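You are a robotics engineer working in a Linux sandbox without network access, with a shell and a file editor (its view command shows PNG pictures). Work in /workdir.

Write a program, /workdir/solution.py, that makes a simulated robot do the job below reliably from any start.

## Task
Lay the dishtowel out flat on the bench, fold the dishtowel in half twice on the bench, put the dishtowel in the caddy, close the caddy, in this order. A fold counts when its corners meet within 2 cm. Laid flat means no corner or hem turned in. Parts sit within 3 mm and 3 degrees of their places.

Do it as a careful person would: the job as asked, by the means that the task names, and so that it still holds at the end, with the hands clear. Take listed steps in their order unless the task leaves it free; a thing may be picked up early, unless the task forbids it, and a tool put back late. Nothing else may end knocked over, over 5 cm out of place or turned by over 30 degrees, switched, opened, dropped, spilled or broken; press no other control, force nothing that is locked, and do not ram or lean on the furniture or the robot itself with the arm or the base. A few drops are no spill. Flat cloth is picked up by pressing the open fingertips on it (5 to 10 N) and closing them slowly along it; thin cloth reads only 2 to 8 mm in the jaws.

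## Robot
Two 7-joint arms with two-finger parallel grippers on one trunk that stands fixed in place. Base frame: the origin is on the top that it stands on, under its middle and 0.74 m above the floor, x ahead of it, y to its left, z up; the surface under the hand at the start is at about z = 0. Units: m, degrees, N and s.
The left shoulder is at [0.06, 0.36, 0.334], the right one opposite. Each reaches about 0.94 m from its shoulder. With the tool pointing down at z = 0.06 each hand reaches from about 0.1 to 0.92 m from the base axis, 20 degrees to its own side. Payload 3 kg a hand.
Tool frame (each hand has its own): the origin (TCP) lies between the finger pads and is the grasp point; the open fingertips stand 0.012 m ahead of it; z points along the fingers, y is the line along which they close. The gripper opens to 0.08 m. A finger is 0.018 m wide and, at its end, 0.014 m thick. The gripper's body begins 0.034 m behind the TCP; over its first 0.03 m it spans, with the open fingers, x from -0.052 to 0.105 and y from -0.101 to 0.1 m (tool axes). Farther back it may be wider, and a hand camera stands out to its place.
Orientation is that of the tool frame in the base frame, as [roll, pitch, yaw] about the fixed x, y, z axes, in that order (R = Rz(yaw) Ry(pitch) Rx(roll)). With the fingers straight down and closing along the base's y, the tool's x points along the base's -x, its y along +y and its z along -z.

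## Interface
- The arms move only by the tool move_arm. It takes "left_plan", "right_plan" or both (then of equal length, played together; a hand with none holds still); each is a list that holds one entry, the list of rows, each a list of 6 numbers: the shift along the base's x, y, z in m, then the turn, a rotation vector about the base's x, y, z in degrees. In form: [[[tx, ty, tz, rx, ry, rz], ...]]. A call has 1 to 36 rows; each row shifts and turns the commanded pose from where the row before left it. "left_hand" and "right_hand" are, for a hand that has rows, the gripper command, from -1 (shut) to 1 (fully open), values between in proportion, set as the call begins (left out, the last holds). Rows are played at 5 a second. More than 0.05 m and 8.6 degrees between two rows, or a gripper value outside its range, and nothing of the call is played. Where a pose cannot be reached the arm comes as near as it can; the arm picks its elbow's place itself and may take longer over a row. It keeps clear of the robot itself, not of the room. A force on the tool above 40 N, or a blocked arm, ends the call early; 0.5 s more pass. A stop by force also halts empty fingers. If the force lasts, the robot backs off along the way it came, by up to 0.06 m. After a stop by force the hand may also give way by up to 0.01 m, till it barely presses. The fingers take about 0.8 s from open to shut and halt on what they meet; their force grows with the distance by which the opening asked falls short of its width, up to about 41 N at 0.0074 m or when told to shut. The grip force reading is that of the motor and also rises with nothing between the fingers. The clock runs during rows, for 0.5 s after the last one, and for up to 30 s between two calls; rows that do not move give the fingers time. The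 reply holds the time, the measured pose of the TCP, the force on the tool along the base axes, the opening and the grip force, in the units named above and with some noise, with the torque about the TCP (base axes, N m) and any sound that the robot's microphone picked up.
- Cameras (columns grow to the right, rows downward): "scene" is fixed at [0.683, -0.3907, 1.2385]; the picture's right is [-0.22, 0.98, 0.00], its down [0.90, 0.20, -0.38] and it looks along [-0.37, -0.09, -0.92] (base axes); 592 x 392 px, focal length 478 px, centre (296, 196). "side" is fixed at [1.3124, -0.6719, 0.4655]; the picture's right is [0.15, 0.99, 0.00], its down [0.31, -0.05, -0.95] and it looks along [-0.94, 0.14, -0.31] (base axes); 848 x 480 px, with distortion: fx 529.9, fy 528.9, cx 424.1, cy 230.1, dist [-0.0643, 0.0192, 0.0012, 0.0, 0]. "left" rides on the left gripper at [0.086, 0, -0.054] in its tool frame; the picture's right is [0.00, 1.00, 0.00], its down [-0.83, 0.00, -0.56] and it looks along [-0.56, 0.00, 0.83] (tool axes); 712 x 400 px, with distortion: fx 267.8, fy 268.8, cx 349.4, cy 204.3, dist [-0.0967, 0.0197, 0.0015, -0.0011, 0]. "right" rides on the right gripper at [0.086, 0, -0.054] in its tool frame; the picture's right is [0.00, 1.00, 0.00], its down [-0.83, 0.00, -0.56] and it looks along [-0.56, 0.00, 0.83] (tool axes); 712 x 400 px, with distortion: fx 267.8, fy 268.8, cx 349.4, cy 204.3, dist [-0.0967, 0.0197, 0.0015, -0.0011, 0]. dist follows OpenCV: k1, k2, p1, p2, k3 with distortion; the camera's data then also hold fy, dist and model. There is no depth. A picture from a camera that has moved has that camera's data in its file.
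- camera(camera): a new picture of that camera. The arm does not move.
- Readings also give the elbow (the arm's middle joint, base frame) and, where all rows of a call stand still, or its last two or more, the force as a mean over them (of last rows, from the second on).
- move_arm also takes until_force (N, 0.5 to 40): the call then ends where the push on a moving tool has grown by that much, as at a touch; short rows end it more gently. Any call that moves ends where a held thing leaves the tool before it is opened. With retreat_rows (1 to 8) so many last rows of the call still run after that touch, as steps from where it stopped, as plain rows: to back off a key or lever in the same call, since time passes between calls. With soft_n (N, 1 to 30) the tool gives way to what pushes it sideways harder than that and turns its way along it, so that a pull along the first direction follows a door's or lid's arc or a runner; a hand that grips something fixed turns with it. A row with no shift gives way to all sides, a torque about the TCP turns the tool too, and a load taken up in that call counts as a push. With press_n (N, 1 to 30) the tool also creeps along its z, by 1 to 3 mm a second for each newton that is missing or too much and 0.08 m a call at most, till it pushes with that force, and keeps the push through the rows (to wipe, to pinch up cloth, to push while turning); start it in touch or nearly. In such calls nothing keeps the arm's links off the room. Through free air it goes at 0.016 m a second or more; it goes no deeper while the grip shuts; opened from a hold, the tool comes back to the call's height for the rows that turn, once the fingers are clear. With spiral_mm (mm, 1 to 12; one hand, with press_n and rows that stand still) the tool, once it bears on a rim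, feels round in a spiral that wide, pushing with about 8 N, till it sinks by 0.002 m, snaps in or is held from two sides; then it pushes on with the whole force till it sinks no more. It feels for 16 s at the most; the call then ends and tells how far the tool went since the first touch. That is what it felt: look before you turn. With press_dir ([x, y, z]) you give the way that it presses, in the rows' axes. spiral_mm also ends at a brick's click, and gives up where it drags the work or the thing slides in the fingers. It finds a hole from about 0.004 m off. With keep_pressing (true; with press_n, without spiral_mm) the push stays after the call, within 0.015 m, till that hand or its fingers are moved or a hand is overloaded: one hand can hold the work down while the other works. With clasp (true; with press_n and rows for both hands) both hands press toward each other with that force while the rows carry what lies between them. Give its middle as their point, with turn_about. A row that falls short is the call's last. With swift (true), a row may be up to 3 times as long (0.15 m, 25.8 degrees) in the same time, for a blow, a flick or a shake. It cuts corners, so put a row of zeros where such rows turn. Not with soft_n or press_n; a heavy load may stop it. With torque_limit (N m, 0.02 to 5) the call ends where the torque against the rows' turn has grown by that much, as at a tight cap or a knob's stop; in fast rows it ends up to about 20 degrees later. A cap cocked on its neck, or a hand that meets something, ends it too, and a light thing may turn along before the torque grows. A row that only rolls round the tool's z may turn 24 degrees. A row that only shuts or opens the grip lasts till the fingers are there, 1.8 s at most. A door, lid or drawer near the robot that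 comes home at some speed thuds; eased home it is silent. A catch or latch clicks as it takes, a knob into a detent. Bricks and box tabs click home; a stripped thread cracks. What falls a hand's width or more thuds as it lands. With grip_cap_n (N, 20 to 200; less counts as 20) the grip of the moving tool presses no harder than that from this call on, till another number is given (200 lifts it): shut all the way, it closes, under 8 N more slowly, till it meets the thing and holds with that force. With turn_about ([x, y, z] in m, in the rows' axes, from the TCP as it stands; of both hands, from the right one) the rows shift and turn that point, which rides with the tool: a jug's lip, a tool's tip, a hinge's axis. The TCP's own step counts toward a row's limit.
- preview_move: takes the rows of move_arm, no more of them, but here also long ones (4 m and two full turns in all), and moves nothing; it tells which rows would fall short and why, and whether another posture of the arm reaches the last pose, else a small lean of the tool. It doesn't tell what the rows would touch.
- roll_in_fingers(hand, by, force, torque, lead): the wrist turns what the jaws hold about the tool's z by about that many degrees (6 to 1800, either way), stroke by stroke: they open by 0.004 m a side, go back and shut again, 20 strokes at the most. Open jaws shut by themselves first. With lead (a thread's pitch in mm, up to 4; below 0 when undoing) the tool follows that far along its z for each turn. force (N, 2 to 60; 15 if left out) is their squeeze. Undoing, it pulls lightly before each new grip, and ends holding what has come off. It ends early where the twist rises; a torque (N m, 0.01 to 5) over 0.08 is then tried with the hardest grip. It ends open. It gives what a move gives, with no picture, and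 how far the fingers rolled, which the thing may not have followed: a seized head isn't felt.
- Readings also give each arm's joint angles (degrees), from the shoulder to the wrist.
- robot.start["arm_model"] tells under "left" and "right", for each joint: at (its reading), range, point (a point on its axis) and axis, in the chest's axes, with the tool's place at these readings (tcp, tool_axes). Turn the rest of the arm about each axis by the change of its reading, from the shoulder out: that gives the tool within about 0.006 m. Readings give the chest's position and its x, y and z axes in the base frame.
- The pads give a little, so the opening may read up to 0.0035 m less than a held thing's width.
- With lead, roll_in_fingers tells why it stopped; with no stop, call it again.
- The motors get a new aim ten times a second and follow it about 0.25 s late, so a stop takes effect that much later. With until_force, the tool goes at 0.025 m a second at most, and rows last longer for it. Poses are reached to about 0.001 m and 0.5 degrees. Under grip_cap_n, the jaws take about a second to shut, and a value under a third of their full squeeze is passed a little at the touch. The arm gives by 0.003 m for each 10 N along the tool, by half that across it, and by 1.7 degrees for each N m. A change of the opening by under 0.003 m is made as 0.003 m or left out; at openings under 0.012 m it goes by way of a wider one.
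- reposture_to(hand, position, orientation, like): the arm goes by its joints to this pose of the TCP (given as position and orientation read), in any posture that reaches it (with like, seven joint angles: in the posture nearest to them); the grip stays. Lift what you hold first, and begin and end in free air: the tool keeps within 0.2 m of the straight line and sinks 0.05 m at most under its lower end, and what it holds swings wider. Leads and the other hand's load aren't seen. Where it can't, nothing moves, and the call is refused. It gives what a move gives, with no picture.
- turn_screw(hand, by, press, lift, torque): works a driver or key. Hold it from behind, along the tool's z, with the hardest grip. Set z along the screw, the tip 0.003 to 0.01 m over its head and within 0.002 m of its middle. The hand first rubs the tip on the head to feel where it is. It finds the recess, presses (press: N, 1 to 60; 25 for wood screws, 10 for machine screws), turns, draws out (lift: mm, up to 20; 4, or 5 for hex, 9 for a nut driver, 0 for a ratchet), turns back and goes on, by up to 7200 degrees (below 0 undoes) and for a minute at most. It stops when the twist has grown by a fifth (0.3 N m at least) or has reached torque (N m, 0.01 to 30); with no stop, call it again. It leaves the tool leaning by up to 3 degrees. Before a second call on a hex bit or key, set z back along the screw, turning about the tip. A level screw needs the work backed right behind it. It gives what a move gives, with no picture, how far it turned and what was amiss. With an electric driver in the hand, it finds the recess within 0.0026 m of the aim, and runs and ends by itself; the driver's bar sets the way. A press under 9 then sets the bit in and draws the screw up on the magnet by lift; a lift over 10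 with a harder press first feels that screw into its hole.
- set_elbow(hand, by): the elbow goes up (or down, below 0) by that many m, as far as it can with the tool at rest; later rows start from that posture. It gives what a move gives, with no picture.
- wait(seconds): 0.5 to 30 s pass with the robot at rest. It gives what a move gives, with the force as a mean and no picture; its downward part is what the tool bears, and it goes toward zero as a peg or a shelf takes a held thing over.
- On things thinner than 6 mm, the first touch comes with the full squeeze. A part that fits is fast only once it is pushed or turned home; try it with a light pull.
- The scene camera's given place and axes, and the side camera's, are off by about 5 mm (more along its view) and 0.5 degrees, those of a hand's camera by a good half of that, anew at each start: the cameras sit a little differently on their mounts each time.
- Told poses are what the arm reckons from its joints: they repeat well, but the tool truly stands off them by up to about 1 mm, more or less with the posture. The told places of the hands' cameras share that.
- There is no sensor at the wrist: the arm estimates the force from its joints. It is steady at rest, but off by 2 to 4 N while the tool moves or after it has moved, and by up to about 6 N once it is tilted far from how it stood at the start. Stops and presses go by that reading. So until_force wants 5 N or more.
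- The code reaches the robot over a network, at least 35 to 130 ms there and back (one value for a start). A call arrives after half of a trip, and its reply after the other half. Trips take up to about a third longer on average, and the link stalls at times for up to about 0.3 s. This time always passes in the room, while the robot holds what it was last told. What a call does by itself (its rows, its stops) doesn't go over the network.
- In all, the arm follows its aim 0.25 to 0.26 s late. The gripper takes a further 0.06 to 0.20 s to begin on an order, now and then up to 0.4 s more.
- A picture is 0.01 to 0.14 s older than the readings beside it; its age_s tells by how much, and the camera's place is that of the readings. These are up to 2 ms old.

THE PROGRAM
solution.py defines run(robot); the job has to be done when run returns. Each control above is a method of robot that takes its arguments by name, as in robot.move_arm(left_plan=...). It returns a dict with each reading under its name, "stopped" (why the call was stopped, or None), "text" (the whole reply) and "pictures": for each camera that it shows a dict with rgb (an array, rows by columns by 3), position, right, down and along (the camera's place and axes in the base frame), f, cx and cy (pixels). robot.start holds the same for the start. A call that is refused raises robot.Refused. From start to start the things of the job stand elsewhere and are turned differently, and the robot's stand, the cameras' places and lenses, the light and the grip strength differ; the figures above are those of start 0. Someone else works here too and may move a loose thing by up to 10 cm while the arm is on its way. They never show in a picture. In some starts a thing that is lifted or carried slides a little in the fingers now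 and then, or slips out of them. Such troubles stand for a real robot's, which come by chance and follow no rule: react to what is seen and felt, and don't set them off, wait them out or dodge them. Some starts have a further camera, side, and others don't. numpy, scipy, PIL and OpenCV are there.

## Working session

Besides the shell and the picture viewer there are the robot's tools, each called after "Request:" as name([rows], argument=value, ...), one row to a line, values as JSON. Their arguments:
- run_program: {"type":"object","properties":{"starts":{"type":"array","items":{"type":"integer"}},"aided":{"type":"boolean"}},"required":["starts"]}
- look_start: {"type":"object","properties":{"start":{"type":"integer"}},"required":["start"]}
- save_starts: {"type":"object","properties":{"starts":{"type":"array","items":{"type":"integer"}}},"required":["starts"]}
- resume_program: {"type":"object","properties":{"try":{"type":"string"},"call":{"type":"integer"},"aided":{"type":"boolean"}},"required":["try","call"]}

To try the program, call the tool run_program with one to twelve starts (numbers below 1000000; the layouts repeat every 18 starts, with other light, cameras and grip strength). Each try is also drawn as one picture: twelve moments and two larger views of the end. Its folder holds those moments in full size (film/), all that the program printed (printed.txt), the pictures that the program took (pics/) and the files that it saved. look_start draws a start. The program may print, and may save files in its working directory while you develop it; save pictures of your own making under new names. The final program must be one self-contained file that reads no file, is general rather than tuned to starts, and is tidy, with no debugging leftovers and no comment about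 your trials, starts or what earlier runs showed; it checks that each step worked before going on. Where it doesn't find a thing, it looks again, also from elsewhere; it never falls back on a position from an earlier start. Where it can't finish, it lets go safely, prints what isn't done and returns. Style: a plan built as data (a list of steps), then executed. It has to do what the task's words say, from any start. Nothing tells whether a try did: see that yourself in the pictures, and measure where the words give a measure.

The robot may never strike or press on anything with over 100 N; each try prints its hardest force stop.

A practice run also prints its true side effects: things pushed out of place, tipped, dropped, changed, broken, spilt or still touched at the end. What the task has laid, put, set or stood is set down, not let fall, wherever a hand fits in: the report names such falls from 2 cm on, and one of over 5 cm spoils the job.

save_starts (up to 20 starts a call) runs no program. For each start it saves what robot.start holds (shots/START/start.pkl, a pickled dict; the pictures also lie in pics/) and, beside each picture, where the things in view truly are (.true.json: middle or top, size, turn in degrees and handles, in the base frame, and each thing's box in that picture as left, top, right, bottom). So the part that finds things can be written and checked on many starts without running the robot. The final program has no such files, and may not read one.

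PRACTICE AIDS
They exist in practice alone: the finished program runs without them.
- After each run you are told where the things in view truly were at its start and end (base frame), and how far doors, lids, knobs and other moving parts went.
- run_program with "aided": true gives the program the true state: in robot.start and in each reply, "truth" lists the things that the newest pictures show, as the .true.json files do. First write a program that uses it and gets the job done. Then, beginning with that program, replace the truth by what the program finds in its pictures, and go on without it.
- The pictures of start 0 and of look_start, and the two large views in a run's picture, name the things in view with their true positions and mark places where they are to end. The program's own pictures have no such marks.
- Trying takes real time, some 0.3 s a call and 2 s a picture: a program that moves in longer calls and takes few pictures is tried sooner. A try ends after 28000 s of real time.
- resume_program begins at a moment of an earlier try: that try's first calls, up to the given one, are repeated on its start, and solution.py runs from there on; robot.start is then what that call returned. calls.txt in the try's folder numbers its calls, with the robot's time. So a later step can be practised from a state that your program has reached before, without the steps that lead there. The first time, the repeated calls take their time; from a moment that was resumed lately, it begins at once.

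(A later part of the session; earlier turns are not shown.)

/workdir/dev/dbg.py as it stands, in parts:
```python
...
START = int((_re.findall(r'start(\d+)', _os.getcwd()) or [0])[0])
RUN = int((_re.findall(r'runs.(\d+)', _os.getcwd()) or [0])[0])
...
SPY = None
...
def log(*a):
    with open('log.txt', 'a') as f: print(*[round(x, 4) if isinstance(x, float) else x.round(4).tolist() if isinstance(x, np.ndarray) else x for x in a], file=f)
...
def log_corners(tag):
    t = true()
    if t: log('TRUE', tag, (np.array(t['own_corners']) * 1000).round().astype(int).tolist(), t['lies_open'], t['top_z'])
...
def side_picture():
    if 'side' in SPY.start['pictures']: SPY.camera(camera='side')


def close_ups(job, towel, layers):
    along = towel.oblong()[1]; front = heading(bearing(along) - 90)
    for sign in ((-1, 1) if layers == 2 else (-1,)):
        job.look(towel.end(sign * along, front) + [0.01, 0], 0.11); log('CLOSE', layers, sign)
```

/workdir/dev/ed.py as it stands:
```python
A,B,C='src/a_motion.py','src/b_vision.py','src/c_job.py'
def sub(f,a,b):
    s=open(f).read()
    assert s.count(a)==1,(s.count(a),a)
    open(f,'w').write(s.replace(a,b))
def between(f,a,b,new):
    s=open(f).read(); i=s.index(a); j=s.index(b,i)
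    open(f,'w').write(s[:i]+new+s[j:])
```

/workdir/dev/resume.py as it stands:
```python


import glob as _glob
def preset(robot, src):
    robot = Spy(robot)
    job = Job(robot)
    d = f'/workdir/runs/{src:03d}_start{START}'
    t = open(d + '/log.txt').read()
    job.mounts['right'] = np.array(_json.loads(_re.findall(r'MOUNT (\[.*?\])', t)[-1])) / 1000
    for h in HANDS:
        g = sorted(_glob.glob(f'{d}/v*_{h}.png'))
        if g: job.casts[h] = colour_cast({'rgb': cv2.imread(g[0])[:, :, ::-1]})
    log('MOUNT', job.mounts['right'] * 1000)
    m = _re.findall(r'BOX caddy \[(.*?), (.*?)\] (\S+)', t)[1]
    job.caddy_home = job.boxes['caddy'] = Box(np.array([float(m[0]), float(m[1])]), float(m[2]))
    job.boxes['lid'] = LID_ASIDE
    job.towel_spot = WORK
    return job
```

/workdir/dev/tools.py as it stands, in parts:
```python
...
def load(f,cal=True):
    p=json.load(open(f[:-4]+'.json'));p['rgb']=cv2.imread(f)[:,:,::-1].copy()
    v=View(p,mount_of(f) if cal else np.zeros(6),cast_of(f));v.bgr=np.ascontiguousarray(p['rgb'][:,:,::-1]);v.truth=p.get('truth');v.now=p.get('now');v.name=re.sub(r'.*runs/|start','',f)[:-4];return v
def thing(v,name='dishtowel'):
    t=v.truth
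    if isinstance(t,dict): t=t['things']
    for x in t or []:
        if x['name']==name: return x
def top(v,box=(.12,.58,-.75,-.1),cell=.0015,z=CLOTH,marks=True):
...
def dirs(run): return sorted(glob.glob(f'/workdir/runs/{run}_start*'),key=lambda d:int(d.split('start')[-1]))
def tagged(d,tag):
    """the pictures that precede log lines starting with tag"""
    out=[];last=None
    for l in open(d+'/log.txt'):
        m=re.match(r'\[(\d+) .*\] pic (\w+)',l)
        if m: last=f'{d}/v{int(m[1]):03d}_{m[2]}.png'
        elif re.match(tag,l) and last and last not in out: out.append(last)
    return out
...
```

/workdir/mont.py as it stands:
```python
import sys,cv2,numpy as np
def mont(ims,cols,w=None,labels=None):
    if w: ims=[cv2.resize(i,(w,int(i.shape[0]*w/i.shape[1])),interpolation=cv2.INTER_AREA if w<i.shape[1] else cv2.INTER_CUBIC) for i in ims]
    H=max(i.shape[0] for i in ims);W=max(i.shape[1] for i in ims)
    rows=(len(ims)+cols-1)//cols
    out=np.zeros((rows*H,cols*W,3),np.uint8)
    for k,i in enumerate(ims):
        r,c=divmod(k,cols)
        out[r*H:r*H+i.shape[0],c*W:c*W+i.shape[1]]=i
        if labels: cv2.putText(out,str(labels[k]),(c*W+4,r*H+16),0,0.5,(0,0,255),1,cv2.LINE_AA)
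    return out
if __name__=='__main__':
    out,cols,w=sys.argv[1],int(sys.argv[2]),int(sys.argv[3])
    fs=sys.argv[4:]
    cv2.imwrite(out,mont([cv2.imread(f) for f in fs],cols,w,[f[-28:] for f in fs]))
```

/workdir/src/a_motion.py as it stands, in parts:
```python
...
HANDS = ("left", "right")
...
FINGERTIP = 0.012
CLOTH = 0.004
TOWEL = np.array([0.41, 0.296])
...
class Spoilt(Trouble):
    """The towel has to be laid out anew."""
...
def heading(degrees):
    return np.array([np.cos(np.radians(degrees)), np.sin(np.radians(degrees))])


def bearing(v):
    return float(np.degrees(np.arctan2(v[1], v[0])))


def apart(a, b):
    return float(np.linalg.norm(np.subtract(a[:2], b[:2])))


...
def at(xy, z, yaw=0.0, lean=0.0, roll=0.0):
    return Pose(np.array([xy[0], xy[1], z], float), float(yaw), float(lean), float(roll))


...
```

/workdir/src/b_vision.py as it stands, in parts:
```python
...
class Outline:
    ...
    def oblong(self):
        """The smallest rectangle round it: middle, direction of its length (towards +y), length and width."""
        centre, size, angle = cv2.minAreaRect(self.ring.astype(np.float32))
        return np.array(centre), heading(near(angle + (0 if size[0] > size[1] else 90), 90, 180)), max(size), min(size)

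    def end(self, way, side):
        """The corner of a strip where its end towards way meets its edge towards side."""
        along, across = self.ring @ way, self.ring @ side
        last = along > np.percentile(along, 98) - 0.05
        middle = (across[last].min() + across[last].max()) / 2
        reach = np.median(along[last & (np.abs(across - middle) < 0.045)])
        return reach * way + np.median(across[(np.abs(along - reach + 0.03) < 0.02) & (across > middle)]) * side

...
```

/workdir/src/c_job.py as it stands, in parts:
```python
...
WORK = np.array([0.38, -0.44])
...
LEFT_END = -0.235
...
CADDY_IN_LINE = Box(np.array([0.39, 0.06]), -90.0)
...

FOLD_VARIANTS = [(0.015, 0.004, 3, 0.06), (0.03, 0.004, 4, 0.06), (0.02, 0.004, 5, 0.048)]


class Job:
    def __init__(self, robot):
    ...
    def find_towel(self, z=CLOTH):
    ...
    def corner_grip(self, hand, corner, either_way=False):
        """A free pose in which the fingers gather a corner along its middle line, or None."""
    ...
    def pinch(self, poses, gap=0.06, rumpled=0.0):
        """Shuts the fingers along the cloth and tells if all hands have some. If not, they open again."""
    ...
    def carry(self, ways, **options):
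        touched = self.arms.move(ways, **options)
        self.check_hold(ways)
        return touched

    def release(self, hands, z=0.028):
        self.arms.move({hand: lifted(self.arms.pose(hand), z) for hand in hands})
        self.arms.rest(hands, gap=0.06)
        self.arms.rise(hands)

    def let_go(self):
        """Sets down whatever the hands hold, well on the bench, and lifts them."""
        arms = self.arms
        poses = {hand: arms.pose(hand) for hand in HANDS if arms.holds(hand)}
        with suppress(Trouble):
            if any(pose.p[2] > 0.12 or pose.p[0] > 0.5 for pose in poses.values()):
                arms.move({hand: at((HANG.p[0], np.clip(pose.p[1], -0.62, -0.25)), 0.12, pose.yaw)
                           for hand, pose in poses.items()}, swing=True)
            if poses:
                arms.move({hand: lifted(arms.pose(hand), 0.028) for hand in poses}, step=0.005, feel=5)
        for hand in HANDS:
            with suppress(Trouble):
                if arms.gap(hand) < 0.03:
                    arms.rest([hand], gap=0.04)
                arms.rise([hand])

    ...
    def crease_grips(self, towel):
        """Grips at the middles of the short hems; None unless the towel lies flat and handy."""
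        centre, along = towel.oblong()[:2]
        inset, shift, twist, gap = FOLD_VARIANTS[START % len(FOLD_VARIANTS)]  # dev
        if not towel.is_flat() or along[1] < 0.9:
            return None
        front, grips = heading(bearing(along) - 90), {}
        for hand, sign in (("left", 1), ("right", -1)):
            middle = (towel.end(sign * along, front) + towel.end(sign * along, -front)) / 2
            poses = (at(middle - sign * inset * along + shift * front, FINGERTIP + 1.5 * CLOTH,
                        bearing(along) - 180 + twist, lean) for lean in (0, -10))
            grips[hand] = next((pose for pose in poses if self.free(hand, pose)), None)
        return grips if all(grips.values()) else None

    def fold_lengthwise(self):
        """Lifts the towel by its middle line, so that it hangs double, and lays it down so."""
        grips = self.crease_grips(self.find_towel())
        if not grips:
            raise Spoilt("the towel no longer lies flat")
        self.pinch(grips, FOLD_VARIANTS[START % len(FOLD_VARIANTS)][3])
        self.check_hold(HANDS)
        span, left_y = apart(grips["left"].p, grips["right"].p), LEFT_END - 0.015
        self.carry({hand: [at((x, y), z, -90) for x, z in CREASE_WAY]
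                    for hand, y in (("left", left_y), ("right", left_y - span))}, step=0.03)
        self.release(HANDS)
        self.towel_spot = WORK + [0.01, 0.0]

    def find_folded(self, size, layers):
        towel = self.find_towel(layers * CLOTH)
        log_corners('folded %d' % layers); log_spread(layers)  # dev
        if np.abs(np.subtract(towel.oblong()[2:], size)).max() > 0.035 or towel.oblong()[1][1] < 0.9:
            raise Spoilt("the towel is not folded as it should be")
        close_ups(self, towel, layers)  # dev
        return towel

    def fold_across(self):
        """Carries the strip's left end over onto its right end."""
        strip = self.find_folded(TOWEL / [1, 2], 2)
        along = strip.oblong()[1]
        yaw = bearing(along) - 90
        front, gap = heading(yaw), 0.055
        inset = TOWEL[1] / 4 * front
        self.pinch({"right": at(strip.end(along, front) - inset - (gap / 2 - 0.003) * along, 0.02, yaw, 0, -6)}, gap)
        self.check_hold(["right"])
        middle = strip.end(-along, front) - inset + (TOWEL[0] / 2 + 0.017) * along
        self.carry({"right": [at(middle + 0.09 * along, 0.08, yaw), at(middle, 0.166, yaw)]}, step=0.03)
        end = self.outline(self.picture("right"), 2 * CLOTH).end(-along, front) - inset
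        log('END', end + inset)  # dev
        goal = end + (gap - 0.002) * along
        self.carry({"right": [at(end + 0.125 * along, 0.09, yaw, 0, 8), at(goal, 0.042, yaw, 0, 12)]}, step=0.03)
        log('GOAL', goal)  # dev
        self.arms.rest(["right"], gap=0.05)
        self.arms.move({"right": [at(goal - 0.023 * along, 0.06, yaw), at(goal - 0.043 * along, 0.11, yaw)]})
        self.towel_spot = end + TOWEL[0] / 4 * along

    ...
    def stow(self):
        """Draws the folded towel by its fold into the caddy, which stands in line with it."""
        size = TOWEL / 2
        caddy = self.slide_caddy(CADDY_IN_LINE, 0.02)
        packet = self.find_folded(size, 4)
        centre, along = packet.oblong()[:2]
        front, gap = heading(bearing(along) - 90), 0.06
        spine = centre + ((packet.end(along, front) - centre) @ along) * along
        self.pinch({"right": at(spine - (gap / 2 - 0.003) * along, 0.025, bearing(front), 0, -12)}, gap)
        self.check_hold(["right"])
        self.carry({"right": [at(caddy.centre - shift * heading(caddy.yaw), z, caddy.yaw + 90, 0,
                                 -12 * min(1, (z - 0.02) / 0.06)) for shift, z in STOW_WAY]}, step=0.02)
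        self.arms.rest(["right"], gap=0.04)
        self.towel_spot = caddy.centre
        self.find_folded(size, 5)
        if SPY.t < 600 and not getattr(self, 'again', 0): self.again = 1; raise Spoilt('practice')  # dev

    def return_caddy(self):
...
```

View /workdir/m1.png

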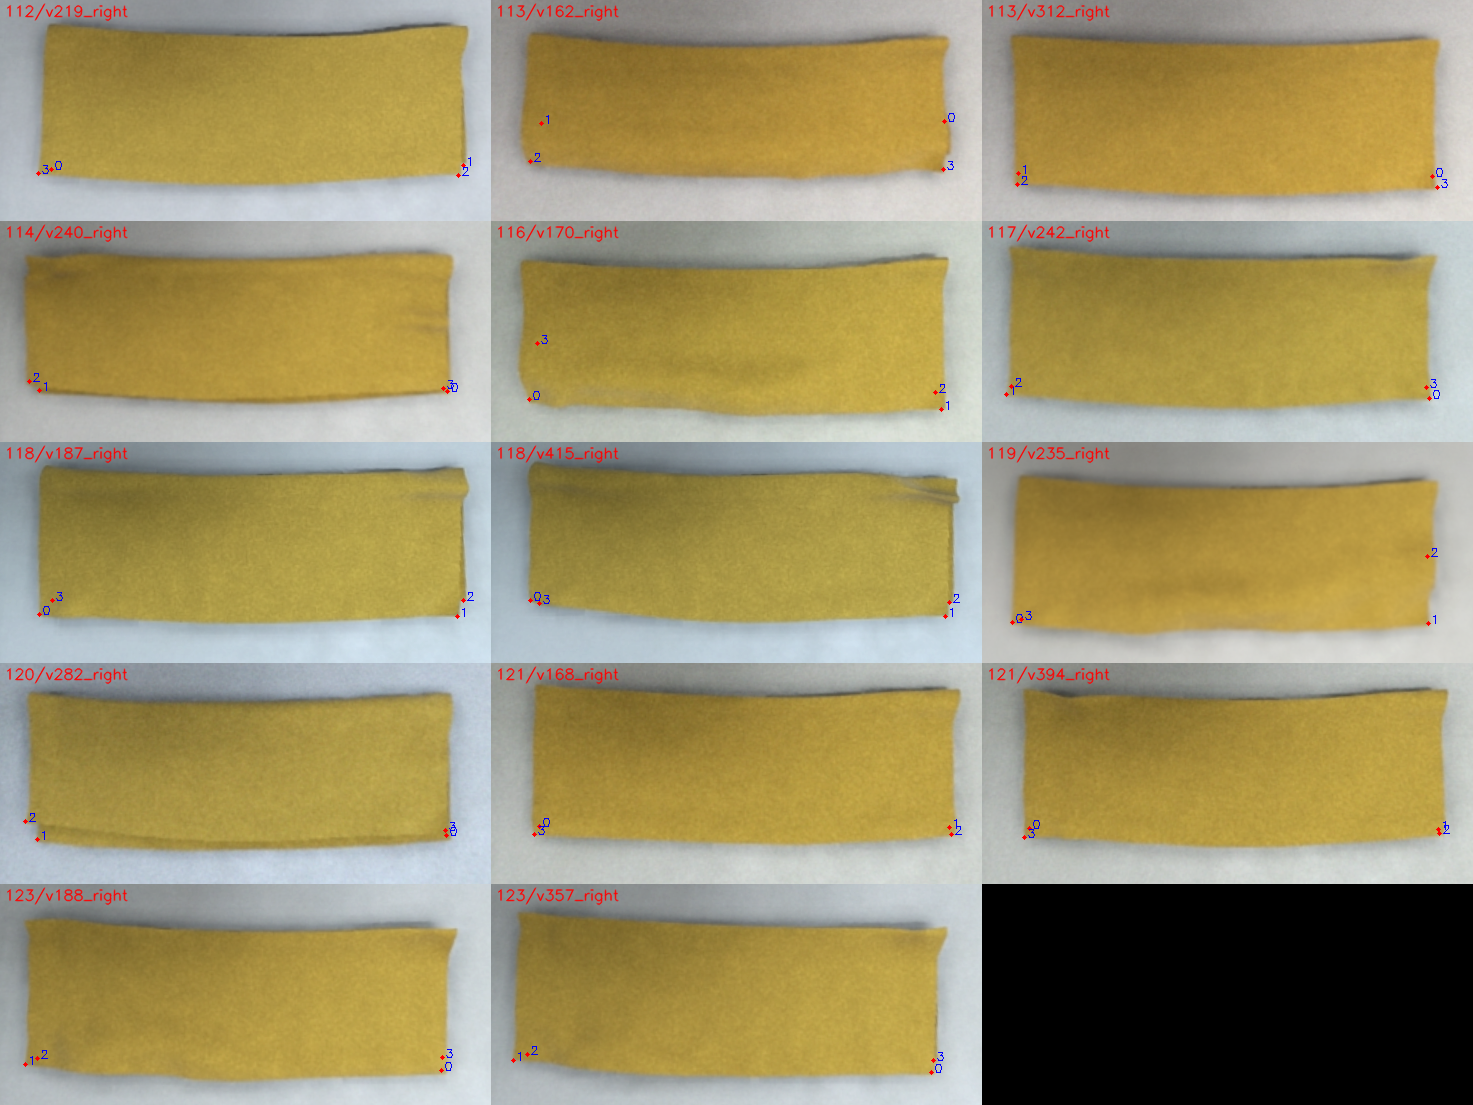

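```bash
cd /workdir && for r in $(ls runs | cut -d_ -f1 | sort -u); do f=$(ls -d runs/${r}_* | head -1); echo "$r $(ls -d runs/${r}_* | wc -l) $(grep -h '^CREASE_WAY' $f/solution.py 2>/dev/null | cut -c1-150)"; done | uniq -f2 ; cat dev/x1.py dev/x2.py dev/x3.py | head -120
```

```text
002 1 
034 4 CREASE_WAY = [(0.45, 0.10), (0.51, 0.19), (0.53, 0.19), (0.50, 0.14), (0.43, 0.07), (0.36, 0.035)]
052 12 CREASE_WAY = [(0.45, 0.10), (0.52, 0.18), (0.54, 0.165), (0.535, 0.135), (0.48, 0.11), (0.41, 0.065), (0.345, 0.035)]
def snap(job, tag, cam='scene'):
    job.arms.robot.camera(camera=cam); log_corners(tag)
V = {38: {}, 39: dict(gap=0.04, shift=0), 40: dict(inset=0.03, shift=0), 41: dict(shift=0, twist=0)}
def run(robot):
    job = preset(robot, 36); v = V[RUN]; log('NOTE', v)
    towel = job.find_towel(); log_corners('flat')
    centre, along = towel.oblong()[:2]
    front, grips = heading(bearing(along) - 90), {}
    for hand, sign in (("left", 1), ("right", -1)):
        middle = (towel.end(sign * along, front) + towel.end(sign * along, -front)) / 2
        grips[hand] = at(middle - sign * v.get('inset', .015) * along + v.get('shift', .005) * front, FINGERTIP + 1.5 * CLOTH, bearing(along) - 180 + v.get('twist', 3))
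    job.pinch(grips, v.get('gap', .06))
    snap(job, 'pinched', 'left'); snap(job, 'pinched', 'right')
    span, left_y = apart(grips["left"].p, grips["right"].p), LEFT_END - 0.015
    ys = (("left", left_y), ("right", left_y - span))
    job.carry({hand: [at((x, y), z, -90) for x, z in CREASE_WAY[:2]] for hand, y in ys}, step=0.03)
    snap(job, 'hanging', 'right'); snap(job, 'hanging', 'left'); side_picture()
    job.carry({hand: [at((x, y), z, -90) for x, z in CREASE_WAY[2:]] for hand, y in ys}, step=0.03)
    snap(job, 'laid', 'right'); side_picture()
    job.release(HANDS)
    job.towel_spot = WORK + [0.025, 0.0]
    job.find_folded(TOWEL / [1, 2], 2)
def rel(tag):
    C = np.array(true()['own_corners']) * 1000
    log('REL', tag, C[3].round().astype(int).tolist(), [(C[i] - C[3]).round().astype(int).tolist() for i in (0, 1, 2)])
def snap(job, tag, cam='right'):
    job.arms.robot.camera(camera=cam); rel(tag)
W1 = [(-0.35, 0.05, -5), (-0.23, 0.11, 10), (-0.09, 0.115, 20), (-0.02, 0.10, 20), (0.05, 0.075, 20), (0.10, 0.05, 20), (0.10, 0.042, 20)]
W2 = [(-0.35, 0.07, -5), (-0.25, 0.15, 10), (-0.06, 0.17, 25), (0.0, 0.13, 25), (0.05, 0.085, 25), (0.10, 0.055, 25), (0.10, 0.048, 25)]
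V = {47: dict(way=W1, out=0.01), 48: dict(way=W2, out=0.01), 49: dict(way=W1, out=0.018, gap=0.07, roll=-20)}
def run(robot):
    job = preset(robot, 36); v = V[RUN]; log('NOTE', v)
    caddy = job.boxes['caddy'] = Box(np.array([0.4009, -0.035]), -90.0); job.towel_spot = np.array([0.4016, -0.5338])
    packet = job.find_folded(TOWEL / 2, 4); rel('bench')
    centre, along = packet.oblong()[:2]
    front, gap, roll = heading(bearing(along) - 90), v.get('gap', .06), v.get('roll', -12)
    spine = centre + ((packet.end(along, front) - centre) @ along) * along
    job.pinch({"right": at(spine - (gap / 2 - v.get('out', 0.003)) * along, 0.025, bearing(front), 0, roll)}, gap)
    way = [at(caddy.centre - shift * heading(caddy.yaw), z, caddy.yaw + 90, 0, r) for shift, z, r in v['way']]
    for a, b in ((0, 3), (3, 9)):
        job.carry({"right": way[a:b]}, step=0.02); snap(job, b, 'side')
    job.arms.move({'right': way[-1]._replace(p=way[-1].p - [0, .01, 0])}, gap=0.035)
    job.arms.rest(["right"], gap=0.035)
    job.arms.move({'right': at(way[-1].p - [0, .03, 0], 0.11)})
    job.towel_spot = caddy.centre
    job.find_folded(TOWEL / 2, 5); rel('in')
def run(robot):
    job = preset(robot, 36)
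    c = np.array([0.468, -0.635]) if RUN == 50 else np.array([0.47, -0.645])
    job.arms.rest(['right'], gap=0.08)
    for yaw, out, z, lean in ((135, 0.05, 0.06, 0), (135, 0.0, 0.10, 0), (135, -0.06, 0.12, -20), (90, 0.05, 0.06, 0), (160, 0.05, 0.06, 0), (135, 0.08, 0.03, 10)):
        job.arms.travel({'right': at(c - out * heading(yaw), z, yaw, lean)}); job.picture('right')
    if RUN == 51:
        c = np.array([0.47, -0.24])
        for yaw, out, z, lean in ((180, 0.05, 0.06, 0), (200, 0.05, 0.06, 0), (200, 0.08, 0.03, 10)):
            job.arms.travel({'right': at(c - out * heading(yaw), 0.11, yaw, lean)});  job.arms.move({'right': at(c - out * heading(yaw), z, yaw, lean)}); job.picture('right')
```

```bash
cd /workdir && python3 - <<'E'
exec(open('dev/tools.py').read())
fs=[]
for d in dirs('052'):
    fs+=tagged(d,r'TIP \[.*?\] 1\d\d\.')
print(len(fs))
V=[load(f) for f in fs[:24]]
cv2.imwrite('m1.png',mont([top(v,box=(.30,.53,-.52,-.17),cell=.0014,z=0.008) for v in V],6,None,[v.name[4:] for v in V]))
E
```

```text
23
```

View /workdir/m1.png

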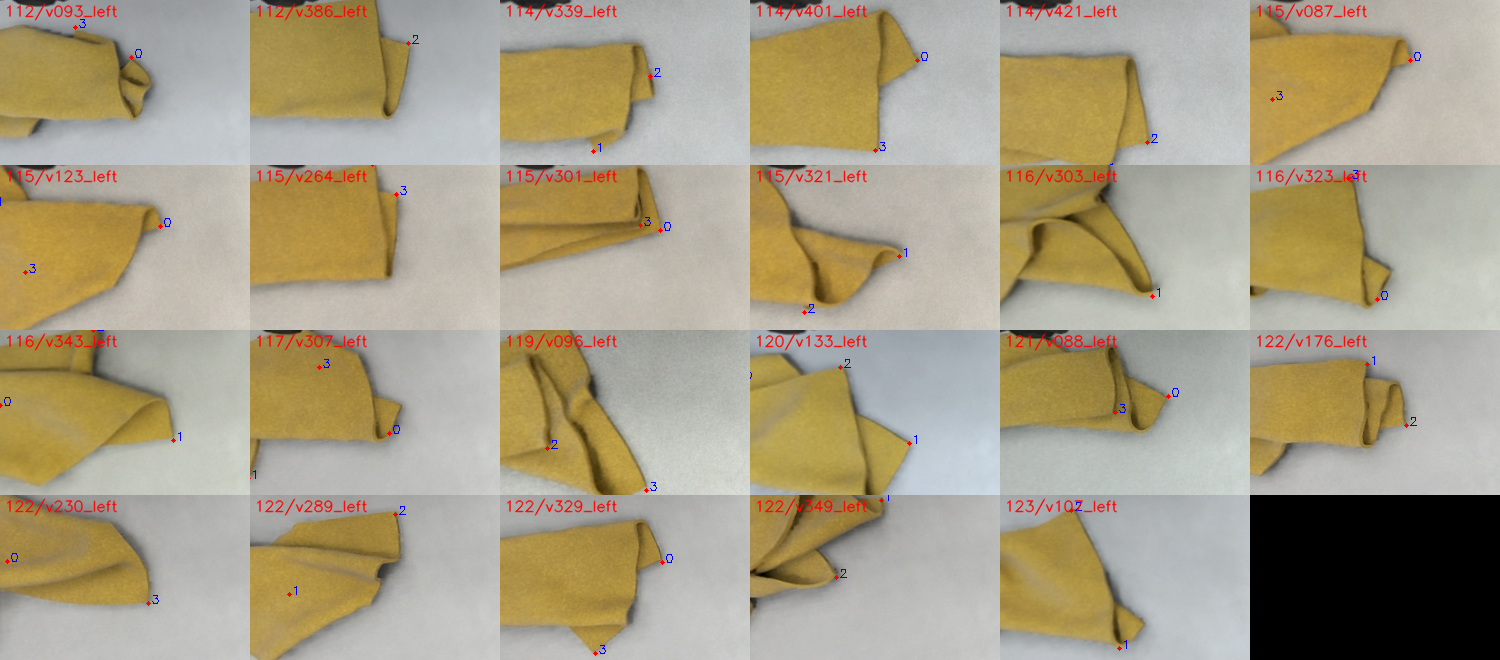

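```bash
cd /workdir && show(){ ./lg 052_start$1 200 | sed -n "/^\[$2 /,/^\[$3 /p" | grep -v 'cand\|TRUE\|pic'; echo; }; show 114 152 160; show 117 62 69; show 119 345 353; show 122 143 150; show 119 182 189
```

```text
[152 t=315.1] R[0.423,-0.499,0.041] F0.9 g59.8/0 j-33,17  
[153 t=317.3] R[0.4243,-0.4991,0.0176] F2.7 g59.7/0 j-25,14 until_force=5 TOUCH
[154 t=318.6] R[0.4242,-0.4994,0.0165] F8.8 g59.7/0 j-24,13 press_n=9.00 
[155 t=321.2] R[0.424,-0.5,0.016] F7.7 g4.1/32 j-25,14 
LAY forward first
[156 t=325.4] L[0.42,-0.235,0.329] F0.4 g4.9/32 j-6,72 R[0.419,-0.504,0.327] F-0.2 g3.7/32 j-124,78  
[157 t=327.9] R[0.4199,-0.5414,0.3273] F0.3 g3.9/32 j-123,76 until_force=5 TOUCH
SPAN 0.2963
[158 t=329.0] L[0.351,-0.235,0.33] F0.5 g4.9/32 j-4,68 R[0.32,-0.532,0.331] F0.0 g3.7/32 j-139,79   row 3: the arm would meet the other arm; short by 0.03 m and 0.0 degrees)
    joints [67.6,20.4,-4.3,91.2,1.7,68.5,48.1] [106.6,46.5,-138.7,149.9,13.6,78.6,-63.5]
TROUBLE Trouble the left hand fell short of its pose
[159 t=330.9] L[0.411,-0.249,0.12] F-0.2 g4.9/32 j-4,49 R[0.41,-0.531,0.12] F0.6 g3.7/32 j-110,23  
[160 t=335.4] L[0.4105,-0.2498,0.0327] F3.3 g4.9/32 j-3,42 R[0.4099,-0.532,0.0323] F0.2 g3.7/32 j-146,16 until_force=5 TOUCH

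[62 t=121.5] L[0.443,-0.357,0.11] F1.1 g60.1/0 j-20,37 
[63 t=122.5] L[0.444,-0.358,0.041] F1.4 g60.1/0 j-18,34  
[64 t=124.6] L[0.4432,-0.3581,0.0223] F1.7 g60.1/0 j-18,34 until_force=5 TOUCH
[65 t=126.0] L[0.4445,-0.3592,0.0208] F7.7 g60.1/1 j-18,34 press_n=9.00 
[66 t=128.1] L[0.445,-0.36,0.02] F8.6 g9.7/29 j-18,35 
[67 t=132.1] L[0.419,-0.234,0.238] F-1.9 g9.0/27 j65,73 R[0.42,-0.536,0.273] F0.5 g4.6/30 j72,78   row 9: the arm would meet the other arm; short by 0.031 m and 0.0 degrees)
    joints [12.7,51.6,65.0,86.3,-47.8,73.0,83.4] [-101.8,-43.0,72.1,136.8,29.5,77.5,-51.9]
TROUBLE Trouble the left hand fell short of its pose
[68 t=133.6] L[0.411,-0.25,0.121] F0.2 g9.0/27 j57,64 R[0.41,-0.536,0.12] F4.5 g4.6/30 j95,38  
[69 t=137.9] L[0.4112,-0.2501,0.0286] F1.4 g9.0/27 j51,58 R[0.4105,-0.5363,0.0271] F4.6 g4.6/30 j126,31 until_force=5 

[345 t=698.3] R[0.273,-0.6,0.04] F1.4 g59.8/0 j-35,12  
[346 t=700.3] R[0.2736,-0.601,0.0214] F4.8 g59.8/0 j-27,11 until_force=5 TOUCH
[347 t=701.6] R[0.2738,-0.6012,0.0204] F8.2 g59.8/0 j-26,11 press_n=9.00 
[348 t=703.8] R[0.273,-0.6,0.021] F9.3 g6.7/33 j-25,10 
[349 t=707.2] L[0.419,-0.235,0.31] F0.4 g7.6/21 j-6,69 R[0.421,-0.562,0.308] F-0.3 g6.0/30 j-113,78  
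[350 t=710.4] R[0.4212,-0.6173,0.3089] F0.4 g6.2/30 j-108,76 until_force=5 TOUCH
SPAN 0.3717
[351 t=714.0] L[0.334,-0.233,0.31] F0.3 g7.6/20 j95,94 R[0.32,-0.607,0.31] F0.8 g6.2/30 j-128,75   row 3: the arm would meet the other arm; short by 0.012 m and 0.0 degrees)
    joints [7.1,68.6,95.3,91.0,-68.7,94.3,100.2] [84.4,39.4,-127.8,144.1,16.6,75.0,-59.5]
TROUBLE Trouble the left hand fell short of its pose
[352 t=716.0] L[0.408,-0.25,0.12] F-0.4 g7.6/20 j80,82 R[0.409,-0.608,0.12] F0.1 g6.0/30 j-66,27  
[353 t=720.4] L[0.4086,-0.2504,0.0288] F0.7 g7.6/20 j71,73 R[0.4098,-0.6071,0.0284] F1.9 g6.0/31 j-35,20 until_force=5 

[143 t=276.0] R[0.458,-0.347,0.041] F0.8 g59.6/0 j-12,13  
[144 t=278.3] R[0.4579,-0.3474,0.0174] F6.9 g59.6/0 j-8,9 until_force=5 TOUCH
[145 t=279.7] R[0.4579,-0.3476,0.0167] F5.4 g59.4/0 j-8,9 press_n=9.00 
[146 t=281.0] R[0.4578,-0.3476,0.0163] F8.2 g59.4/0 j-7,8 press_n=9.00 
[147 t=283.4] R[0.457,-0.347,0.016] F7.0 g4.8/37 j-7,9 
LAY forward first
[148 t=287.0] L[0.313,-0.238,0.098] F2.0 g4.5/37 j-17,42 R[0.449,-0.368,0.104] F-1.3 g3.6/37 j-78,33   row 5: the arm would meet the other arm; short by 0.01 m and 1.0 degrees)
    joints [83.0,36.8,-17.2,103.9,15.6,41.8,54.0] [88.5,29.2,-78.0,153.3,48.7,33.4,-110.2]
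TROUBLE Trouble the left hand fell short of its pose
[149 t=288.6] L[0.313,-0.2366,0.0823] F1.0 g4.5/37 j-16,40 R[0.4482,-0.3683,0.0861] F-0.4 g3.6/37 j-71,31 until_force=5 TOUCH
[150 t=289.8] L[0.313,-0.237,0.082] F0.8 g40.6/0 j-16,40 

[182 t=374.0] L[0.271,-0.279,0.107] F-0.3 g29.7/0 j16,45 R[0.27,-0.6,0.108] F0.6 g30.4/0 j-31,35  
[183 t=378.8] L[0.48,0.401,0.3] F-0.7 g29.7/0 j-17,56  
[184 t=381.3] R[0.441,-0.386,0.309] F1.3 g30.4/0 j-7,81  
TOWEL 1.0154 [0.3727,-0.4391] [-0.0132,0.9999] 0.4235 0.2969 [1.4,1.6,1.7,2.8]
PINCH {'left': [0.48,-0.264,0.016,-43.54,0.0,-2.0]}
[186 t=386.2] L[0.487,-0.253,0.113] F0.6 g59.8/0 j4,54  row 20: the arm would meet the other arm; short by 0.014 m and 0.0 degrees)
    joints [52.0,50.3,3.9,75.0,-1.3,54.4,11.5]
REFUSED reposture_to it found no way there; nothing moved
TROUBLE Trouble reposture_to was refused: it found no way there; nothing moved
STEP lay the towel flat
[187 t=390.6] L[0.48,0.4,0.3] F0.4 g59.8/0 j-16,55  
[188 t=391.6] R[0.412,-0.439,0.31] F-0.1 g30.4/0 j-10,81  
```

```bash
cd /workdir && cat > dev/cu.py <<'E'
exec(open('/workdir/dev/tools.py').read())
def cu(f,cell=.0005,z=0.018):
    v=load(f); C=np.array(thing(v)['own_corners']); c=np.median(C,0)
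    return top(v,box=(c[0]-.07,c[0]+.025,c[1]-.03,c[1]+.075),cell=cell,z=z), v
if __name__=='__main__':
    fs=[f for d in dirs(sys.argv[1]) for f in tagged(d,'CLOSE '+sys.argv[2])]
    R=[cu(f) for f in fs]
    cv2.imwrite('/workdir/m1.png',mont([r[0] for r in R],7,None,[r[1].name[4:-6] for r in R]))
E
python3 - <<'E'
exec(open('/workdir/dev/cu.py').read().split("if __name__")[0])
def after(d,tag):
    return tagged(d,tag)
fs=[f for t in ('CLOSE 4','CLOSE 5') for d in dirs('052') for f in tagged(d,t)]
R=[cu(f) for f in fs]
cv2.imwrite('/workdir/m1.png',mont([r[0] for r in R],7,None,[r[1].name[4:-6] for r in R]))
E
```

```text
(no output)
```

View /workdir/m1.png

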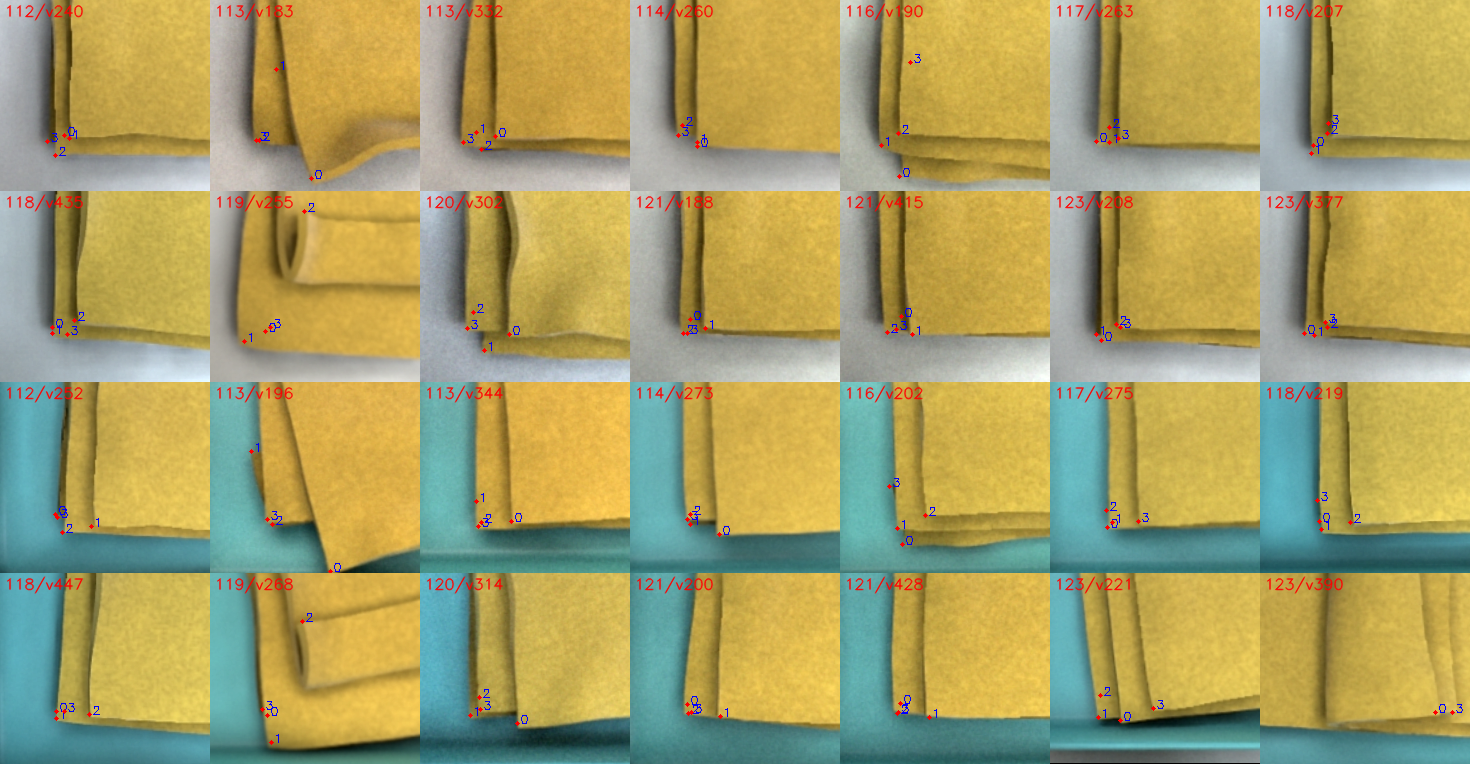

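```bash
cd /workdir && python3 - <<'E'
exec(open('dev/ed.py').read())
sub(C,'''FOLD_VARIANTS = [(0.015, 0.004, 3, 0.06), (0.03, 0.004, 4, 0.06), (0.02, 0.004, 5, 0.048)]


''','')
sub(C,'''        inset, shift, twist, gap = FOLD_VARIANTS[START % len(FOLD_VARIANTS)]  # dev
''','')
sub(C,'''at(middle - sign * inset * along + shift * front, FINGERTIP + 1.5 * CLOTH,
                        bearing(along) - 180 + twist, lean)''','''at(middle - sign * 0.03 * along + 0.005 * front, FINGERTIP + 1.5 * CLOTH,
                        bearing(along) - 176, lean)''')
sub(C,"self.pinch(grips, FOLD_VARIANTS[START % len(FOLD_VARIANTS)][3])","self.pinch(grips)")
sub(C,"goal = end + (gap - 0.002) * along","goal = end + (gap - 0.006) * along")
sub(C,"""        if SPY.t < 600 and not getattr(self, 'again', 0): self.again = 1; raise Spoilt('practice')  # dev
""","")
sub(C,"""        for hand in HANDS:
            self.pinch({hand: self.corner_grip(hand, hem[hand])}""","""        for hand in ("right", "left"):
            self.pinch({hand: self.corner_grip(hand, hem[hand])}""")
E
cat > dev/x4.py <<'E'
OLD = [(0.45, 0.10), (0.52, 0.18), (0.54, 0.165), (0.535, 0.135), (0.48, 0.11), (0.41, 0.065), (0.345, 0.035)]
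E1 = [(0.45, 0.10), (0.52, 0.18), (0.59, 0.18), (0.59, 0.10), (0.52, 0.085), (0.42, 0.06), (0.345, 0.035)]
STRESS = dict(inset=0.02, shift=0.004, twist=5, gap=0.048)
V = {53: dict(STRESS, way=E1, lean=15), 54: dict(way=E1, lean=15), 55: dict(way=E1, y=-0.20), 56: dict(way=OLD)}
def run(robot):
    job = preset(robot, 52); v = V[RUN]; log('NOTE', {k: x for k, x in v.items() if k != 'way'})
    job.boxes['caddy'] = CADDY_IN_LINE
    towel = job.find_towel(); log_corners('flat')
    centre, along = towel.oblong()[:2]
    front, grips = heading(bearing(along) - 90), {}
    for hand, sign in (("left", 1), ("right", -1)):
        middle = (towel.end(sign * along, front) + towel.end(sign * along, -front)) / 2
        grips[hand] = at(middle - sign * v.get('inset', .03) * along + v.get('shift', .005) * front, FINGERTIP + 1.5 * CLOTH, bearing(along) - 180 + v.get('twist', 4))
    job.pinch(grips, v.get('gap', .06))
    span, left_y = apart(grips["left"].p, grips["right"].p), v.get('y', LEFT_END - 0.015)
    ys = (("left", left_y), ("right", left_y - span))
    way = v['way']
    for part in (way[:3], way[3:4], way[4:]):
        job.carry({hand: [at((x, y), z, -90, v.get('lean', 0) * (hand == 'left' and x > 0.545)) for x, z in part] for hand, y in ys}, step=0.03)
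        if RUN in (53, 56): job.arms.robot.camera(camera='scene'); log_corners('way'); side_picture()
    job.release(HANDS)
    job.towel_spot = WORK + [0.025, 0.0]
    job.find_folded(TOWEL / [1, 2], 2)
E
sed -i 's/^def close_ups(job, towel, layers):/def close_ups(job, towel, layers):\n    if layers == 2: return/' dev/dbg.py
./build "dev/resume.py dev/x4.py"; sed -n 147,150p runs/052_start113/calls.txt | cut -c1-150; ./lg 052_start113 | sed -n '/^\[146 /,/^\[150 /p'
```

```text
 1187  6852 59753 solution.py
147 312.0 s move_arm
148 312.1 s camera
149 313.1 s move_arm
150 313.2 s camera
[146 t=309.9] L[0.479,0.4,0.299] F0.3 g59.5/0 j-19,55  
[147 t=312.0] R[0.42,-0.44,0.31] F1.0 g59.8/0 j-32,82  
[148 t=312.0] pic right [[0.233,-0.186,0.003],[0.213,-0.587,0.008],[0.498,-0.606,0.003],[0.516,-0.194,0.014]] 0.99 0.016
TOWEL 1.0061 [0.3679,-0.3926] [0.0523,0.9986] 0.419 0.2983 [1.4,1.6,3.9,4.9]
TRUE flat? [[233,-186,3],[213,-587,8],[498,-606,3],[516,-194,14]] 0.99 0.016
STEP fold the towel once
[149 t=313.1] R[0.408,-0.393,0.31] F1.9 g59.8/0 j-27,82  
[150 t=313.1] pic right [[0.233,-0.186,0.003],[0.213,-0.587,0.008],[0.498,-0.606,0.003],[0.516,-0.194,0.014]] 0.99 0.016
```

Request:
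resume_program(try="052_start113", call=148, aided=true)

```text
start 113: the program ran to its end; ended at 345 s after 19 calls; force stops 0; side effects: none; picture: runs/053_start113/film.png
truly, at the start (base frame, m): dishtowel middle [0.11, -0.911, 0.018], its own corners [[0.174, -0.983, 0.003], [0.187, -0.807, 0.003], [-0.004, -0.854, 0.003], [0.063, -1.059, 0.003]], 32% lying open; bench top [0.152, -0.335, 0.0], turned 90.0 degrees; towel box top [0.342, -0.04, 0.004], turned 90.0 degrees; caddy lid middle [0.379, -0.809, 0.018], turned -177.0 degrees; caddy middle [0.342, -0.04, 0.028], turned 90.0 degrees
truly, at the end (base frame, m): dishtowel middle [0.404, -0.435, 0.006], its own corners [[0.473, -0.228, 0.005], [0.467, -0.645, 0.003], [0.467, -0.64, 0.009], [0.452, -0.228, 0.021]], 51% lying open; bench top [0.152, -0.335, 0.0], turned 90.0 degrees; towel box top [0.391, 0.061, 0.004], turned 0.0 degrees; caddy lid middle [0.399, -0.809, 0.018], turned -90.0 degrees
```

```bash
cd /workdir; ./lg 053_start113 220; python3 - <<'E'
exec(open('dev/tools.py').read())
fs=sorted(glob.glob('runs/053_start113/v*_scene.png')+glob.glob('runs/053_start113/v*_side.png'))
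cv2.imwrite('m1.png',mont([cv2.imread(f) for f in fs]+[top(load(tagged('runs/053_start113','SPREAD')[0]),box=(.29,.51,-.68,-.19),cell=.001)],4,500))
E
```

```text
MOUNT [1.3431,-2.422,5.5344,1.2898,-0.6332,-0.3227]
NOTE {'inset': 0.02,'shift': 0.004,'twist': 5,'gap': 0.048,'lean': 15}
[1 t=312.9] R[0.42,-0.44,0.31] F-1.1 g59.8/0 j-32,82  
[2 t=312.9] pic right [[0.233,-0.186,0.003],[0.213,-0.587,0.008],[0.498,-0.606,0.003],[0.516,-0.194,0.014]] 0.99 0.016
TOWEL 1.0048 [0.3672,-0.3924] [0.0506,0.9987] 0.4185 0.2982 [1.3,1.5,3.4,4.3]
TRUE flat [[233,-186,3],[213,-587,8],[498,-606,3],[516,-194,14]] 0.99 0.016
PINCH {'left': [0.379,-0.205,0.018,-87.899,0.0,0.0],'right': [0.36,-0.579,0.018,-87.899,0.0,0.0]}
[3 t=317.4] L[0.379,-0.205,0.11] F-1.1 g47.7/0 j8,42 R[0.36,-0.579,0.11] F1.1 g47.8/0 j-42,20 
[4 t=319.1] L[0.378,-0.206,0.03] F1.0 g47.7/0 j6,34 R[0.359,-0.578,0.03] F0.3 g47.8/0 j-14,7  
[5 t=320.7] L[0.379,-0.205,0.018] F0.9 g47.7/0 j6,34 R[0.36,-0.579,0.018] F1.6 g47.8/0 j-10,6  
[6 t=322.3] L[0.3792,-0.2049,0.0163] F8.3 g47.7/0 j6,34 R[0.3601,-0.5789,0.0167] F8.9 g47.8/0 j-10,5 press_n=9.00 
[7 t=324.9] L[0.379,-0.205,0.016] F8.5 g4.5/39 j7,33 R[0.361,-0.578,0.017] F9.8 g4.5/39 j-9,5 
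[8 t=328.7] L[0.589,-0.249,0.175] F0.2 g4.2/39 j13,53 R[0.588,-0.625,0.177] F0.3 g4.2/39 j-31,45  
[9 t=328.7] pic scene [[0.578,-0.237,0.015],[0.576,-0.645,0.034],[0.586,-0.642,0.035],[0.593,-0.23,0.049]] 0.11 0.177
TRUE way [[578,-237,15],[576,-645,34],[586,-642,35],[593,-230,49]] 0.11 0.177
[10 t=330.7] L[0.59,-0.25,0.101] F0.6 g4.2/39 j13,47 R[0.592,-0.623,0.1] F1.4 g4.2/39 j-26,37  
[11 t=330.7] pic scene [[0.593,-0.234,-0.058],[0.583,-0.643,-0.044],[0.596,-0.64,-0.043],[0.606,-0.229,-0.023]] 0.12 0.104
TRUE way [[593,-234,-58],[583,-643,-44],[596,-640,-43],[606,-229,-23]] 0.12 0.104
[12 t=333.4] L[0.346,-0.25,0.035] F0.2 g4.2/39 j7,38 R[0.345,-0.623,0.036] F0.4 g4.2/39 j-19,10  
[13 t=333.4] pic scene [[0.473,-0.228,0.004],[0.467,-0.645,0.003],[0.467,-0.641,0.009],[0.451,-0.228,0.021]] 0.49 0.035
TRUE way [[473,-228,4],[467,-645,3],[467,-641,9],[451,-228,21]] 0.49 0.035
[14 t=334.4] L[0.345,-0.249,0.028] F-0.3 g4.2/39 j7,37 R[0.346,-0.623,0.028] F1.3 g4.2/39 j-17,10  
[15 t=335.8] L[0.345,-0.249,0.028] F-0.4 g60.3/0 j7,37 R[0.345,-0.623,0.028] F0.3 g60.5/0 j-16,9 
[16 t=336.8] L[0.345,-0.249,0.109] F-1.6 g60.3/0 j8,44 R[0.345,-0.623,0.11] F0.2 g60.5/0 j-43,20  
[17 t=342.1] L[0.48,0.399,0.3] F-0.5 g60.3/0 j-20,55  
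[18 t=345.2] R[0.445,-0.44,0.311] F0.1 g60.5/0 j-30,82  
[19 t=345.2] pic right [[0.473,-0.228,0.005],[0.467,-0.645,0.003],[0.467,-0.64,0.009],[0.452,-0.228,0.021]] 0.51 0.021
TOWEL 0.5058 [0.404,-0.4357] [0.0101,0.9999] 0.423 0.1609 [1.8,3.0,3.1,5.7,11.3]
TRUE folded 2 [[473,-228,5],[467,-645,3],[467,-640,9],[452,-228,21]] 0.51 0.021
SPREAD 2 [[0,5],[-21,0]]
```

View /workdir/m1.png

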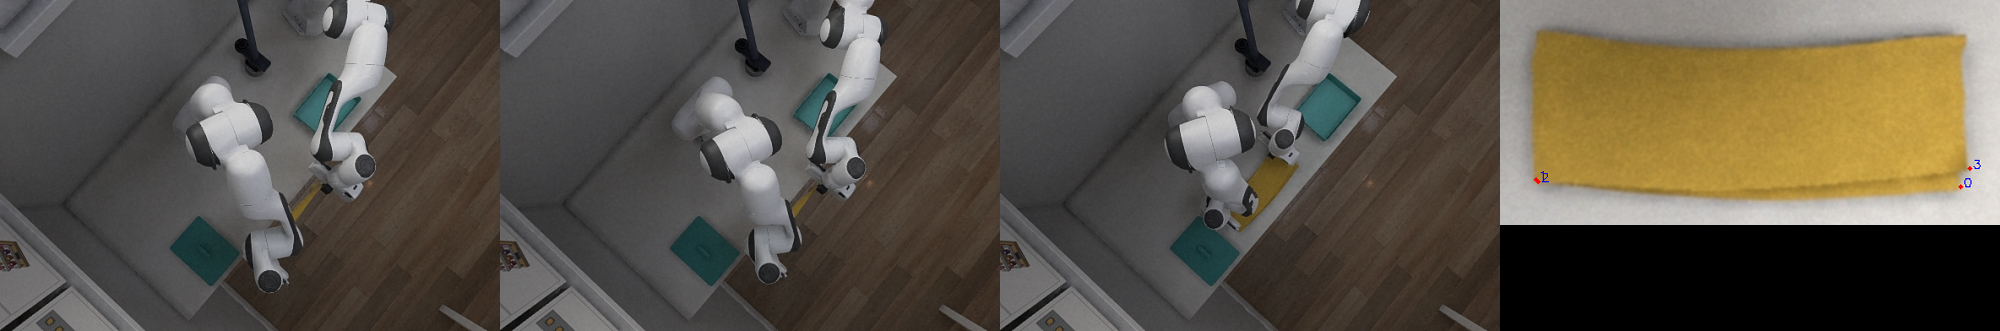

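```bash
cd /workdir && python3 - <<'E'
s=open('dev/x4.py').read()
s=s.replace("54: dict(way=E1, lean=15), 55: dict(way=E1, y=-0.20), 56: dict(way=OLD)}","54: dict(way=E1, lean=15, shift=0), 55: dict(way=E1, y=-0.20, shift=0), 56: dict(way=HI, shift=0.002), 57: dict(way=E1, lean=15, shift=0, twist=7)}")
s=s.replace("STRESS =","HI = [(0.45, 0.11), (0.51, 0.20), (0.54, 0.20), (0.535, 0.14), (0.48, 0.11), (0.41, 0.065), (0.345, 0.035)]\nSTRESS =")
s=s.replace("if RUN in (53, 56): job.arms.robot.camera(camera='scene'); log_corners('way'); side_picture()","if part[0] == way[0]: job.arms.robot.camera(camera='scene'); log_corners('way')")
open('dev/x4.py','w').write(s)
E
./build "dev/resume.py dev/x4.py"
```

```text
 1188  6874 59922 solution.py
```

Request:
resume_program(try="052_start113", call=148, aided=true)

```text
start 113: the program ran to its end; ended at 343 s after 17 calls; force stops 0; side effects: none; picture: runs/054_start113/film.png
truly, at the start (base frame, m): dishtowel middle [0.11, -0.911, 0.018], its own corners [[0.174, -0.983, 0.003], [0.187, -0.807, 0.003], [-0.004, -0.854, 0.003], [0.063, -1.059, 0.003]], 32% lying open; bench top [0.152, -0.335, 0.0], turned 90.0 degrees; towel box top [0.342, -0.04, 0.004], turned 90.0 degrees; caddy lid middle [0.379, -0.809, 0.018], turned -177.0 degrees; caddy middle [0.342, -0.04, 0.028], turned 90.0 degrees
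truly, at the end (base frame, m): dishtowel middle [0.392, -0.423, 0.006], its own corners [[0.454, -0.213, 0.003], [0.449, -0.629, 0.003], [0.455, -0.634, 0.007], [0.457, -0.224, 0.023]], 49% lying open; bench top [0.152, -0.335, 0.0], turned 90.0 degrees; towel box top [0.391, 0.061, 0.004], turned 0.0 degrees; caddy lid middle [0.399, -0.809, 0.018], turned -90.0 degrees
```

Request:
resume_program(try="052_start113", call=148, aided=true)

```text
start 113: the program ran to its end; ended at 346 s after 17 calls; force stops 0; side effects: none; picture: runs/055_start113/film.png
truly, at the start (base frame, m): dishtowel middle [0.11, -0.911, 0.018], its own corners [[0.174, -0.983, 0.003], [0.187, -0.807, 0.003], [-0.004, -0.854, 0.003], [0.063, -1.059, 0.003]], 32% lying open; bench top [0.152, -0.335, 0.0], turned 90.0 degrees; towel box top [0.342, -0.04, 0.004], turned 90.0 degrees; caddy lid middle [0.379, -0.809, 0.018], turned -177.0 degrees; caddy middle [0.342, -0.04, 0.028], turned 90.0 degrees
truly, at the end (base frame, m): dishtowel middle [0.392, -0.375, 0.006], its own corners [[0.455, -0.164, 0.003], [0.449, -0.579, 0.003], [0.454, -0.588, 0.006], [0.457, -0.179, 0.022]], 49% lying open; bench top [0.152, -0.335, 0.0], turned 90.0 degrees; towel box top [0.391, 0.061, 0.004], turned 0.0 degrees; caddy lid middle [0.399, -0.809, 0.018], turned -90.0 degrees
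```

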